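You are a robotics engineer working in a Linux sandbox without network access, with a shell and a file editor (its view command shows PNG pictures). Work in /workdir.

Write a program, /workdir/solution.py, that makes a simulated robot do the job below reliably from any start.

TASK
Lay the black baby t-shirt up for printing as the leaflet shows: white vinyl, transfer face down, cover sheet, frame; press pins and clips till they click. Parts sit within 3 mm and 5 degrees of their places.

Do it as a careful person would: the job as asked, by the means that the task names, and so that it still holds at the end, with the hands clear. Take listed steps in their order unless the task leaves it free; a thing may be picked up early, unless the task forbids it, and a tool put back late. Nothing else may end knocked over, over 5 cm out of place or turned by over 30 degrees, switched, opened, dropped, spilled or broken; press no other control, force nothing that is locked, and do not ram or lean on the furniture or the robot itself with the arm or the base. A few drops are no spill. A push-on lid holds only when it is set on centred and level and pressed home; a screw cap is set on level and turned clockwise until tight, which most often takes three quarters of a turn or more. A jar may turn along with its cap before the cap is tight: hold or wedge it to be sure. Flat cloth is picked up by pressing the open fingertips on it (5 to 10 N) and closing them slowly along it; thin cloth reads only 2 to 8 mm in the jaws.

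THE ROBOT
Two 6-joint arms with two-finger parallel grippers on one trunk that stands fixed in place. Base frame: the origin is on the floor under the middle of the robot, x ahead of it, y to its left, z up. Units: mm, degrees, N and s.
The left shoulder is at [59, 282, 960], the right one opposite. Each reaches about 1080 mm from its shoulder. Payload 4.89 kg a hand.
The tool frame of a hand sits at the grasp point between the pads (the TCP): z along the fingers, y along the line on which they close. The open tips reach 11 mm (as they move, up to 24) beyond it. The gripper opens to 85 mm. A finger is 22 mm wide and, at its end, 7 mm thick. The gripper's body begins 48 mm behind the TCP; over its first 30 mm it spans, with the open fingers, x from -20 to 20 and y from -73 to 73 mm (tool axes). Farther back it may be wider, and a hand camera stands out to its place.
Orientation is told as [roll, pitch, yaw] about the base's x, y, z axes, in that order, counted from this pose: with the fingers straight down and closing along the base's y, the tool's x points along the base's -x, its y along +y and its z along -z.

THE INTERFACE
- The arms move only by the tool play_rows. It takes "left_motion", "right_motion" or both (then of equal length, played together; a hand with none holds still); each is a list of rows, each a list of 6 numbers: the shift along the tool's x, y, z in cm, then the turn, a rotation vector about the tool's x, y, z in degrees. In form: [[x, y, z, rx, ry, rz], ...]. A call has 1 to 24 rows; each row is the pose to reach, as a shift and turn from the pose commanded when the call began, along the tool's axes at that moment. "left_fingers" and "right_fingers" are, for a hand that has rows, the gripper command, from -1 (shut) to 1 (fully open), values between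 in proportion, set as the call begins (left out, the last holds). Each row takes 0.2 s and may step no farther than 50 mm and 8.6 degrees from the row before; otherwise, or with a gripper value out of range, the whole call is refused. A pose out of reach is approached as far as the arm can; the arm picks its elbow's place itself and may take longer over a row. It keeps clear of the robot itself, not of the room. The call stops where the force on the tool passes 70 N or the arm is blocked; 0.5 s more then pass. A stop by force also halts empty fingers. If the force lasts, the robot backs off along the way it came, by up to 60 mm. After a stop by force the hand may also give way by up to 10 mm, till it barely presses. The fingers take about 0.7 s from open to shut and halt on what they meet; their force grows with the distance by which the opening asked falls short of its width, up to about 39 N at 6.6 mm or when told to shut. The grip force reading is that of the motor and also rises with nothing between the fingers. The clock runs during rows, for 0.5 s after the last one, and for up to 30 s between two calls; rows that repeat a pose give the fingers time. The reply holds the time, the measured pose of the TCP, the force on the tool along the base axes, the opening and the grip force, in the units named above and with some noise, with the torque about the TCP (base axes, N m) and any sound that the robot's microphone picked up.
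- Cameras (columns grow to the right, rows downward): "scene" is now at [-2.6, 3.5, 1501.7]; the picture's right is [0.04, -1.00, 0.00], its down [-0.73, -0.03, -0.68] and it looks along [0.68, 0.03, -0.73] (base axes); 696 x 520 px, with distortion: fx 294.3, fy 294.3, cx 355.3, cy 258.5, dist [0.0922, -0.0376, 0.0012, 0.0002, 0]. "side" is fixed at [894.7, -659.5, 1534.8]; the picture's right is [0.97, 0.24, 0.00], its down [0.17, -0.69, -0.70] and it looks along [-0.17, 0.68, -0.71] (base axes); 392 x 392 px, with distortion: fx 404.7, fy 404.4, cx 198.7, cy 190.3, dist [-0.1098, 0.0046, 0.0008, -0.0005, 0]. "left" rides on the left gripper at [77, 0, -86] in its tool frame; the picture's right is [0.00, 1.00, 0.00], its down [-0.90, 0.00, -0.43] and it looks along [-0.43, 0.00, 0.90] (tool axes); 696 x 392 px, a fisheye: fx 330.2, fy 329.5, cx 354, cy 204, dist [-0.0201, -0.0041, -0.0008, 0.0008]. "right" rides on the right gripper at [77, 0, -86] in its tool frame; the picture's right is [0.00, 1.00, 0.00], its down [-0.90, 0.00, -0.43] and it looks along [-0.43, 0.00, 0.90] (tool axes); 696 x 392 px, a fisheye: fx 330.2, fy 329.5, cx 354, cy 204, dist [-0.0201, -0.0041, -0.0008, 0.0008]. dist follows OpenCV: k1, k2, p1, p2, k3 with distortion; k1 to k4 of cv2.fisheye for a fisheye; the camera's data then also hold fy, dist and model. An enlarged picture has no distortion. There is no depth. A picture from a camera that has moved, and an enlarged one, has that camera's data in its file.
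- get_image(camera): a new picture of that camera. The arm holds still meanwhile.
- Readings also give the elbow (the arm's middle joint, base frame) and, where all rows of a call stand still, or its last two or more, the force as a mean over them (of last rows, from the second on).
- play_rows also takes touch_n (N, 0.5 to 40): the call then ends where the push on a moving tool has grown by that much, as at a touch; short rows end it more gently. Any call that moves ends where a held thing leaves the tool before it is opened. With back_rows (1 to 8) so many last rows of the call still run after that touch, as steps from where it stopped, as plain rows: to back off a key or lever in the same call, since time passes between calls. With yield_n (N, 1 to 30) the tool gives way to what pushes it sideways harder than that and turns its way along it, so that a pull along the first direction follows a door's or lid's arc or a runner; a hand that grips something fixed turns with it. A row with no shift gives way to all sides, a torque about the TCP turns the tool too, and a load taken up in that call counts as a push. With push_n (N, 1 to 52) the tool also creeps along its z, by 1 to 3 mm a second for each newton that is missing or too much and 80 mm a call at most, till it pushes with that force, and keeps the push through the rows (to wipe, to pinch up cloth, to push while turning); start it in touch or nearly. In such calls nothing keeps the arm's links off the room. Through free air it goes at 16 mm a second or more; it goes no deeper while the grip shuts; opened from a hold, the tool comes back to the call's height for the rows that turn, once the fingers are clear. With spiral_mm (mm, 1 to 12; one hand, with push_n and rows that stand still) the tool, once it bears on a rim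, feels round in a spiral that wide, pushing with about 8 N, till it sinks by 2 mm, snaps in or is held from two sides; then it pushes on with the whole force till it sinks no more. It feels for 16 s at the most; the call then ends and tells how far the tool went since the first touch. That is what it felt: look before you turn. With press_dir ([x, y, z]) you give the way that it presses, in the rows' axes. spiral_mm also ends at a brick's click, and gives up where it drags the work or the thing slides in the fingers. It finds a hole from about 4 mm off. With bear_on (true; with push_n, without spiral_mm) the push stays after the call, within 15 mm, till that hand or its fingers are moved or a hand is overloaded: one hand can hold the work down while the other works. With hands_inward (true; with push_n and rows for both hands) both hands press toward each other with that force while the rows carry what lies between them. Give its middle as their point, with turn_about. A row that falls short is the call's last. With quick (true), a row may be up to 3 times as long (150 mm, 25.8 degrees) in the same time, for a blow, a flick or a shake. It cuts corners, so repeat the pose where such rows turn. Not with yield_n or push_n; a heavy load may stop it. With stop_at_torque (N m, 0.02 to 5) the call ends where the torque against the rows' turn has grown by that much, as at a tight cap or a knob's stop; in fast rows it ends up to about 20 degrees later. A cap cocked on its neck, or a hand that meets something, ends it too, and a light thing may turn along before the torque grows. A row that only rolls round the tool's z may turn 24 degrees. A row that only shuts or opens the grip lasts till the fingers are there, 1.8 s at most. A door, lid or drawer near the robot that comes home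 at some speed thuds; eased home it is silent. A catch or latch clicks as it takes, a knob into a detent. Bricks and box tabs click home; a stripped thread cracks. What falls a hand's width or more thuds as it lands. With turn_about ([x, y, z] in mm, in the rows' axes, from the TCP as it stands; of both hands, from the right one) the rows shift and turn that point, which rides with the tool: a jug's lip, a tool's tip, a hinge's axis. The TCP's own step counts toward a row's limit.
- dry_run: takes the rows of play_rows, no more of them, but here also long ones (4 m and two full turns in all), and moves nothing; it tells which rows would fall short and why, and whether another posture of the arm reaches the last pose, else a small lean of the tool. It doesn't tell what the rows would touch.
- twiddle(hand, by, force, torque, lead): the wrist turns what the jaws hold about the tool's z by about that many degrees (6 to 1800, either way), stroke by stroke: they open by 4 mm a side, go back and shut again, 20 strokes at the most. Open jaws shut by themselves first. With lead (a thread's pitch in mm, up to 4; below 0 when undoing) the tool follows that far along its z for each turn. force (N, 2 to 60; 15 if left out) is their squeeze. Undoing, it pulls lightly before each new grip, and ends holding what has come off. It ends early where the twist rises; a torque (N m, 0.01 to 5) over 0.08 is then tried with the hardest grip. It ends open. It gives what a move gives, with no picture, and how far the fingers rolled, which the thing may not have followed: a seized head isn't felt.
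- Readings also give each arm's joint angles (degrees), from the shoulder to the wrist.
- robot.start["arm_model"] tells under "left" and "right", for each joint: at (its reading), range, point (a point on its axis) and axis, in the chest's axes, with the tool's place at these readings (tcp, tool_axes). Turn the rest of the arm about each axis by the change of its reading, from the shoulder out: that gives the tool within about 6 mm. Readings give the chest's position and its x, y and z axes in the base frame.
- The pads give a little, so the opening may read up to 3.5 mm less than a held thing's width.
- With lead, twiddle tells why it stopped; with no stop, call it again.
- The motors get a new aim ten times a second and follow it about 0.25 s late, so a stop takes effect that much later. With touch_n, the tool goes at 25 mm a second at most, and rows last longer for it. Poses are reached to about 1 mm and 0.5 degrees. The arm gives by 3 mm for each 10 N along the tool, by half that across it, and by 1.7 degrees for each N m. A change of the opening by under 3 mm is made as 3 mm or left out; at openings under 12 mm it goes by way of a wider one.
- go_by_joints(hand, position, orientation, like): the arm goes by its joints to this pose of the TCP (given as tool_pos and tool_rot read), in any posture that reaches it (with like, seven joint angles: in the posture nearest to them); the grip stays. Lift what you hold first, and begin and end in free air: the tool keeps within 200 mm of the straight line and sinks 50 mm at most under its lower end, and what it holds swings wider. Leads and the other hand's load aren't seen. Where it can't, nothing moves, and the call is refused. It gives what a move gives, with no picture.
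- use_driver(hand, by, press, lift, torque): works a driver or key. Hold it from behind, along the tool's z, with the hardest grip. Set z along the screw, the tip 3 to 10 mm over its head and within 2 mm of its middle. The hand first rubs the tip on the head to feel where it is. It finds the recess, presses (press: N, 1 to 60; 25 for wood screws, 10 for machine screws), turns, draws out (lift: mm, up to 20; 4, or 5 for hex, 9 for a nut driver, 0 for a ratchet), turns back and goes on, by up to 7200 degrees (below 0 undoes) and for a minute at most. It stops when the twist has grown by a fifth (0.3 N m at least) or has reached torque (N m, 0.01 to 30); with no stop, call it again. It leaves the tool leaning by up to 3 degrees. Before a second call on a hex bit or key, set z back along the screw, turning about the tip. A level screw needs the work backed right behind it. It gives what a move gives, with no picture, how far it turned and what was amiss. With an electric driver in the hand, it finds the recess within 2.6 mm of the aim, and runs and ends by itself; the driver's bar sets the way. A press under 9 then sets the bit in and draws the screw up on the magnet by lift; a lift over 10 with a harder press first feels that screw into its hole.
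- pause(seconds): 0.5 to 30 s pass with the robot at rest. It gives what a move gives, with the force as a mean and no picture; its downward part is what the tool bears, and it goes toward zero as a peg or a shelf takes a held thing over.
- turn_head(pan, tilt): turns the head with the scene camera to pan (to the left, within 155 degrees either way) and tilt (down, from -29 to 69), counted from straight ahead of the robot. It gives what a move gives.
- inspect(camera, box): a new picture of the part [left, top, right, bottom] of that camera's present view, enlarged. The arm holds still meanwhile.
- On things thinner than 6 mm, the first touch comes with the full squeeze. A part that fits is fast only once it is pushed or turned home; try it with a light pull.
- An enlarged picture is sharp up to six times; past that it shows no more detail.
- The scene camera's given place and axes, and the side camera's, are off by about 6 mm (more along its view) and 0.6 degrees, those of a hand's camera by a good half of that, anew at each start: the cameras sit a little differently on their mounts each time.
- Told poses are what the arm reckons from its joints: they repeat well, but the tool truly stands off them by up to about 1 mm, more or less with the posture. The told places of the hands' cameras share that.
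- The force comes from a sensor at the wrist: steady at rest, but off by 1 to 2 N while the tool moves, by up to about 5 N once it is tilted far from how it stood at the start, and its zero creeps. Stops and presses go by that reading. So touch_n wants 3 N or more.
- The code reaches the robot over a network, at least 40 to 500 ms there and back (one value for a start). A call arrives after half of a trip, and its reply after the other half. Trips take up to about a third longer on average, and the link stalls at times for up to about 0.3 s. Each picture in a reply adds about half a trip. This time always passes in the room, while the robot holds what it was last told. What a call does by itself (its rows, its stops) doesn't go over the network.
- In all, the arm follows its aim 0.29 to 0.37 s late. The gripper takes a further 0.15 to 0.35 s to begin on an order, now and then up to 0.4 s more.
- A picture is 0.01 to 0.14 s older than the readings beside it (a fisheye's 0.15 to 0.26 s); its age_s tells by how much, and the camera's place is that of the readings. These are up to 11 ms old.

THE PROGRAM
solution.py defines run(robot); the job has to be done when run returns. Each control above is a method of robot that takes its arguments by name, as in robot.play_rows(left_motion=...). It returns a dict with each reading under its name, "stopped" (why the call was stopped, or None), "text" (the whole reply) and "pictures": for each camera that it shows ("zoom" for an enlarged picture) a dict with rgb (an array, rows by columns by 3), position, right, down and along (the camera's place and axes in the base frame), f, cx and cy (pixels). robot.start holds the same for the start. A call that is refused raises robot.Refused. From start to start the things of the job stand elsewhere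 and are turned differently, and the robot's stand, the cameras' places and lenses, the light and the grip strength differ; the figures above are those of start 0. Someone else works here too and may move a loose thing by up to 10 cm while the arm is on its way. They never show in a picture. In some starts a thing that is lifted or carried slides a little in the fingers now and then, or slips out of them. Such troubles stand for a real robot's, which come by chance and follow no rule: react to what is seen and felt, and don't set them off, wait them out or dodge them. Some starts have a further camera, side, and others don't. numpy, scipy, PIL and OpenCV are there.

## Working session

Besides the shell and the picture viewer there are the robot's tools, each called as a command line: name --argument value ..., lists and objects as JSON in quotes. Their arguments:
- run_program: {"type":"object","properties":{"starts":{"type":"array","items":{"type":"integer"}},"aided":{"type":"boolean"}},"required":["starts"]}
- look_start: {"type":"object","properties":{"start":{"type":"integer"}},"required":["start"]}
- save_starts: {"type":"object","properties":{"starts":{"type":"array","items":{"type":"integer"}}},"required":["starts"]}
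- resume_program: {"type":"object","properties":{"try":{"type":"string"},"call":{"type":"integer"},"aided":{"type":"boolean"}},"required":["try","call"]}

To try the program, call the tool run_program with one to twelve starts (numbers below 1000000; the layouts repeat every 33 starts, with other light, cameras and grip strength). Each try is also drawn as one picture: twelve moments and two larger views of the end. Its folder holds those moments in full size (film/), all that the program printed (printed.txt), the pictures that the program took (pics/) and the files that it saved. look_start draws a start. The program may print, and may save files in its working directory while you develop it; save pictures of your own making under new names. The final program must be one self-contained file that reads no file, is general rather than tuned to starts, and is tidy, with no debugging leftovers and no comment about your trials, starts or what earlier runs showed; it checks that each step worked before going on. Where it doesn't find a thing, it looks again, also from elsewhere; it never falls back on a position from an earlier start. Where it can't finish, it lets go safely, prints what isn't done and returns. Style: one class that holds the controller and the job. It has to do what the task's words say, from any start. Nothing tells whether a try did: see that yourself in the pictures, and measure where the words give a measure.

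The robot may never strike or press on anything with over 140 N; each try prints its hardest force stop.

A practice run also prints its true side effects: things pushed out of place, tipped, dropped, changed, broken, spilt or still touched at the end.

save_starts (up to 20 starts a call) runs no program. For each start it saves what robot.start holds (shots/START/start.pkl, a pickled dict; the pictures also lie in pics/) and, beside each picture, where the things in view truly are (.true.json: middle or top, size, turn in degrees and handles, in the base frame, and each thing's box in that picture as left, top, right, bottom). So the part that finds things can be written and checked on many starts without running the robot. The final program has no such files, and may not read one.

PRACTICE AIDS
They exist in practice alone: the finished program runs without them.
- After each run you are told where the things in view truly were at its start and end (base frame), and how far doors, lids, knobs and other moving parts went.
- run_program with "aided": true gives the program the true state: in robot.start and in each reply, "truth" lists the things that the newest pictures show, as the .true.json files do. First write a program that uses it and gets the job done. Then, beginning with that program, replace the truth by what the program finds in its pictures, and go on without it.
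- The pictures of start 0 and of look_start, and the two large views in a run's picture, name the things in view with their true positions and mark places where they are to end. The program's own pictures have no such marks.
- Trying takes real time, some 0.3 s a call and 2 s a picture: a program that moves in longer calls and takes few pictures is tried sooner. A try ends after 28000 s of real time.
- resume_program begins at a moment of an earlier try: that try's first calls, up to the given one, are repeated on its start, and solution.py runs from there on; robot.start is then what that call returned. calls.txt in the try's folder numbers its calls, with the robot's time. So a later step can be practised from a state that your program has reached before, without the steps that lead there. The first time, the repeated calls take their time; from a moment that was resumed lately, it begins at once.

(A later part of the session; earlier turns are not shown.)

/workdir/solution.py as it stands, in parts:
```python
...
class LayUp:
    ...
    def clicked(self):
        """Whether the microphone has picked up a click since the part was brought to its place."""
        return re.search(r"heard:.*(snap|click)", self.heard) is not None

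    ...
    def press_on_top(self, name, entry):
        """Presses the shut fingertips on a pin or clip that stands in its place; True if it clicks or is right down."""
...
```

```bash
cd /workdir && sed -n 2090,2190p solution.py; grep -n "self.heard" solution.py; sed -n 2295,2310p solution.py
```

```text
        error = np.linalg.inv(place) @ pose
        highest = self.patch(error, self.FLAT[name]["plates"][0], 2)[:, 2].max()
        allowed = (3.0 if name == "pad" else 5.5) + 0.5 * sum(other == name for other, _ in self.failed)
        in_place = np.linalg.norm(error[:2, 3]) < 2.5 and abs(self.yaw_of(error)) < 2.5
        return share > 0.45 and in_place and highest < allowed

    def press(self, hand, seat, rim, most):
        """Presses ever harder toward a height of the hand till a click, but only lightly above the rim's height."""
        zero = self.force(hand)[2]
        if self.feel(hand, self.raised(self.tool(hand), seat - 4 - self.tool(hand)[2, 3]), 4.0, 1.0):
            for _ in range(24):
                push, height = self.force(hand)[2] - zero, self.tool(hand)[2, 3]
                if self.clicked() or push > (16 if height > rim else most) or height < seat - 3.5:
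                    break
                self.rows(hand, [self.raised(self.tool(hand), -depth) for depth in (1.0, 2.0, 2.0)])

    def clicked(self):
        """Whether the microphone has picked up a click since the part was brought to its place."""
        return re.search(r"heard:.*(snap|click)", self.heard) is not None

    def insert(self, tool, entry):
        """Feels for the place of the held pin or clip, which is home at this tool pose, and presses it in."""
        name, hand = self.held["name"], self.held["hand"]
        rim = tool[2, 3] + entry - 2.5
        stopped = self.line(hand, self.raised(tool, entry + 22))
        stopped = stopped or self.feel(hand, self.raised(tool, entry + 3), step=3.0)
        for aside in () if stopped else self.SEARCH:
            over = self.shifted(tool, (*aside, entry + 3))
            self.line(hand, over)
            self.settle(hand, over, 0.4)
            self.press(hand, tool[2, 3], rim, self.HELD_PUSH)
            if self.clicked() or self.tool(hand)[2, 3] < rim:
                return
            self.line(hand, over)
        self.rise(hand, self.HOVER - entry)
        raise self.Setback(f"the {name} does not find its place")

    def push_home(self, goal):
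        """Sets the held pin into its hole or clip onto its post, where it may also drop, and presses till it clicks."""
        name, hand = self.held["name"], self.held["hand"]
        entry = self.PIN_STUB if self.kind(name) == "pin" else self.POST_TOP - self.CLIP_SEAT
        place, self.heard = self.reckoned(hand, goal), ""
        try:
            self.bring(place)
            self.check_hold()
            self.insert(self.carry_pose(place), entry)
            self.ease_off(hand)
            self.let_go()
        except self.Setback:
            if self.held or np.linalg.norm((self.middle(name, self.things[name]) - goal[:3, 3])[:2]) > 25:
                raise
            self.rise(hand, self.HOVER)
        self.things[name] = goal
        for _ in range(2):
            if self.kind(name) == "pin" and not self.clicked():
                self.straighten(name)
            if self.clicked() or self.press_on_top(name, entry):
                return
        raise self.Setback(f"the {name} did not click")

    def reach_over(self, name, grips, height):
        """Brings a hand to a height over the easiest of some grips on a part in its place; returns hold and pose."""
        holds = self.holds(name, grips, self.things[name], self.clutter(name), self.lifts(name))
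        if not holds:
            raise self.Setback(f"no hand gets at the {name}")
        hand, grip, opening = holds[0][1:4]
        tool = self.reckoned(hand, self.things[name]) @ grip
        self.travel(hand, self.raised(tool, self.HOVER), opening)
        self.line(hand, self.raised(tool, height))
        self.settle(hand, self.raised(tool, height))
        return holds[0], tool

    def straighten(self, name):
        """Sets a pin upright in its hole by shutting the fingers on it from above, one way and then crosswise."""
        yaws = range(0, 360, 15)
        for _ in range(2):
            grips = [self.Hold(0.0, None, self.tool_pose((0, 0, 27), yaw), 30.0, 8.0) for yaw in yaws]
            hold, tool = self.reach_over(name, grips, 32)
            if not self.feel(hold.hand, tool):
                self.set_fingers(hold.hand, 0.0)
                self.set_fingers(hold.hand, hold.opening)
            self.rise(hold.hand, self.HOVER)
            yaws = self.yaw_of(hold.grip @ self.DOWN) + np.array([-90, 90])

    def press_on_top(self, name, entry):
        """Presses the shut fingertips on a pin or clip that stands in its place; True if it clicks or is right down."""
        top = self.ROUND[self.kind(name)][-1][0]
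        tips = [self.Hold(0.0, None, self.level(0, 0, 0, yaw) @ self.tool_pose((0, 3.7, top), 0), 0.0, 0.0)
                for yaw in range(0, 360, 20)]
        hold, tool = self.reach_over(name, tips, 18)
        hand, zero = hold.hand, self.force(hold.hand)[2]
        self.press(hand, tool[2, 3], tool[2, 3] + entry - 2.5, self.FULL_PUSH)
        down = self.force(hand)[2] - zero > self.FULL_PUSH - 5 and -3 < self.tool(hand)[2, 3] - tool[2, 3] < 1
        self.rise(hand, self.HOVER)
        return down or self.clicked()

    def ease_off(self, hand, left=3.0):
        """Takes back a downward push."""
        for _ in range(6):
            push = self.force(hand)[2] - left
            if push < 1:
113:        self.heard = ""
394:        self.heard += " " + reply["text"]
2108:        return re.search(r"heard:.*(snap|click)", self.heard) is not None
2131:        place, self.heard = self.reckoned(hand, goal), ""
    def work(self):
        """Does the job or tells what is left of it, and takes the hands away."""
        try:
            self.find_workplace()
            self.lay_up()
            print("The shirt is laid up; pins and clips are pressed home.")
        except Exception as trouble:
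            print(f"Not done: {', '.join(self.loose()) or 'the last look'} ({type(trouble).__name__}: {trouble}).")
        self.clear_hands()
        for hand in self.HANDS:
            with contextlib.suppress(self.Setback):
                self.park(hand)


def run(robot):
    LayUp(robot).work()
```

```bash
cd /workdir && python3 - <<'E'
s=open('final_v3.py').read()
a="            if self.clicked() or self.press_on_top(name, entry):\n                return\n"
assert s.count(a)==1
s=s.replace(a,"            first = self.clicked()\n            if first or self.press_on_top(name, entry):\n                print(name, 'click while held:', first, 'click at all:', self.clicked(), re.findall(r'heard:[^\\n]{0,60}', self.heard))\n                return\n")
open('solution.py','w').write(s)
E
python3 -c "import ast;ast.parse(open('/workdir/solution.py').read())" && diff solution.py final_v3.py
```

```text
2146,2148c2146
<             first = self.clicked()
<             if first or self.press_on_top(name, entry):
<                 print(name, 'click while held:', first, 'click at all:', self.clicked(), re.findall(r'heard:[^\n]{0,60}', self.heard))
---
>             if self.clicked() or self.press_on_top(name, entry):
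```

run_program --starts '[908132]'

```text
start 908132: the program ran to its end; ended at 1072 s after 493 calls; force stops 0; side effects: none; picture: runs/049_start908132/film.png
truly, at the start (base frame, mm): silicone pad middle [732.0, 145.0, 732.0], turned -88.0 degrees; black baby t-shirt middle [990.0, 186.0, 735.0], turned 126.0 degrees; white vinyl sheet middle [778.0, -281.0, 729.0], turned -91.0 degrees; sunrise transfer card middle [930.0, -272.0, 729.0], turned -91.0 degrees; brown cover sheet middle [635.0, -223.0, 729.0], turned -94.0 degrees; hold-down frame middle [918.0, -60.0, 732.0], turned -96.0 degrees; register pin middle [848.0, 191.0, 726.0], turned -90.0 degrees; register pin middle [748.0, 262.0, 726.0], turned 103.0 degrees; push clip middle [617.0, 244.0, 729.0], turned 98.0 degrees; push clip middle [597.0, 79.0, 729.0], turned -105.0 degrees; push clip middle [694.0, 237.0, 729.0], turned -29.0 degrees; push clip middle [613.0, 12.0, 729.0], turned -140.0 degrees; pin block middle [600.0, 165.0, 727.0], turned -90.0 degrees; microfibre cloth middle [732.0, 502.0, 903.0], its own corners [[608.0, 372.0, 903.0], [852.0, 376.0, 904.0], [850.0, 623.0, 903.0], [607.0, 619.0, 904.0]], 100% lying open; sponge middle [910.0, 390.0, 916.0]
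truly, at the end (base frame, mm): silicone pad middle [757.0, -50.0, 755.0], turned -90.0 degrees; black baby t-shirt middle [761.0, -51.0, 764.0], turned -90.0 degrees; white vinyl sheet middle [723.0, -50.0, 772.0], turned -90.0 degrees; sunrise transfer card middle [722.0, -51.0, 772.0], turned -90.0 degrees; brown cover sheet middle [722.0, -50.0, 773.0], turned -90.0 degrees; hold-down frame middle [731.0, -50.0, 777.0], turned -90.0 degrees; register pin middle [732.0, -123.0, 756.0], turned -119.0 degrees; register pin middle [732.0, 23.0, 757.0], turned -161.0 degrees; push clip middle [775.0, -142.0, 778.0], turned 73.0 degrees; push clip middle [775.0, 42.0, 778.0], turned -151.0 degrees; push clip middle [689.0, 42.0, 778.0], turned -119.0 degrees; push clip middle [689.0, -142.0, 778.0], turned 160.0 degrees; microfibre cloth middle [732.0, 502.0, 903.0], its own corners [[608.0, 372.0, 903.0], [852.0, 376.0, 904.0], [850.0, 623.0, 903.0], [607.0, 619.0, 904.0]], 100% lying open; pin block middle [600.0, 165.0, 727.0], turned -90.0 degrees
truly, parts that move: small spray bottle trigger turns from 0 (shut) to 20 (open) degrees: -0 at the start, -0 to -0 on the way, -0 at the end; right double base unit door turns from 0 (shut) to 108 (open) degrees: 0 at the start, 0 to 0 on the way, 0 at the end
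pin 1 click while held: False click at all: True ['heard: snap time: 334.7']
pin 2 click while held: True click at all: True ['heard: snap time: 440.0']
clip 1 click while held: True click at all: True ['heard: snap time: 818.5']
clip 2 click while held: True click at all: True ['heard: snap time: 891.2']
clip 3 click while held: True click at all: True ['heard: snap time: 956.0']
Looking again, since the clip 4 is not where it was.
clip 4 click while held: True click at all: True ['heard: snap time: 1055.1']
The shirt is laid up; pins and clips are pressed home.
```

```bash
cd /workdir && cp final_v3.py solution.py && md5sum solution.py final_v3.py runs/048_start908132/solution.py
```

```text
151e29577cda4b70097b96056c8dc119  solution.py
151e29577cda4b70097b96056c8dc119  final_v3.py
151e29577cda4b70097b96056c8dc119  runs/048_start908132/solution.py
```

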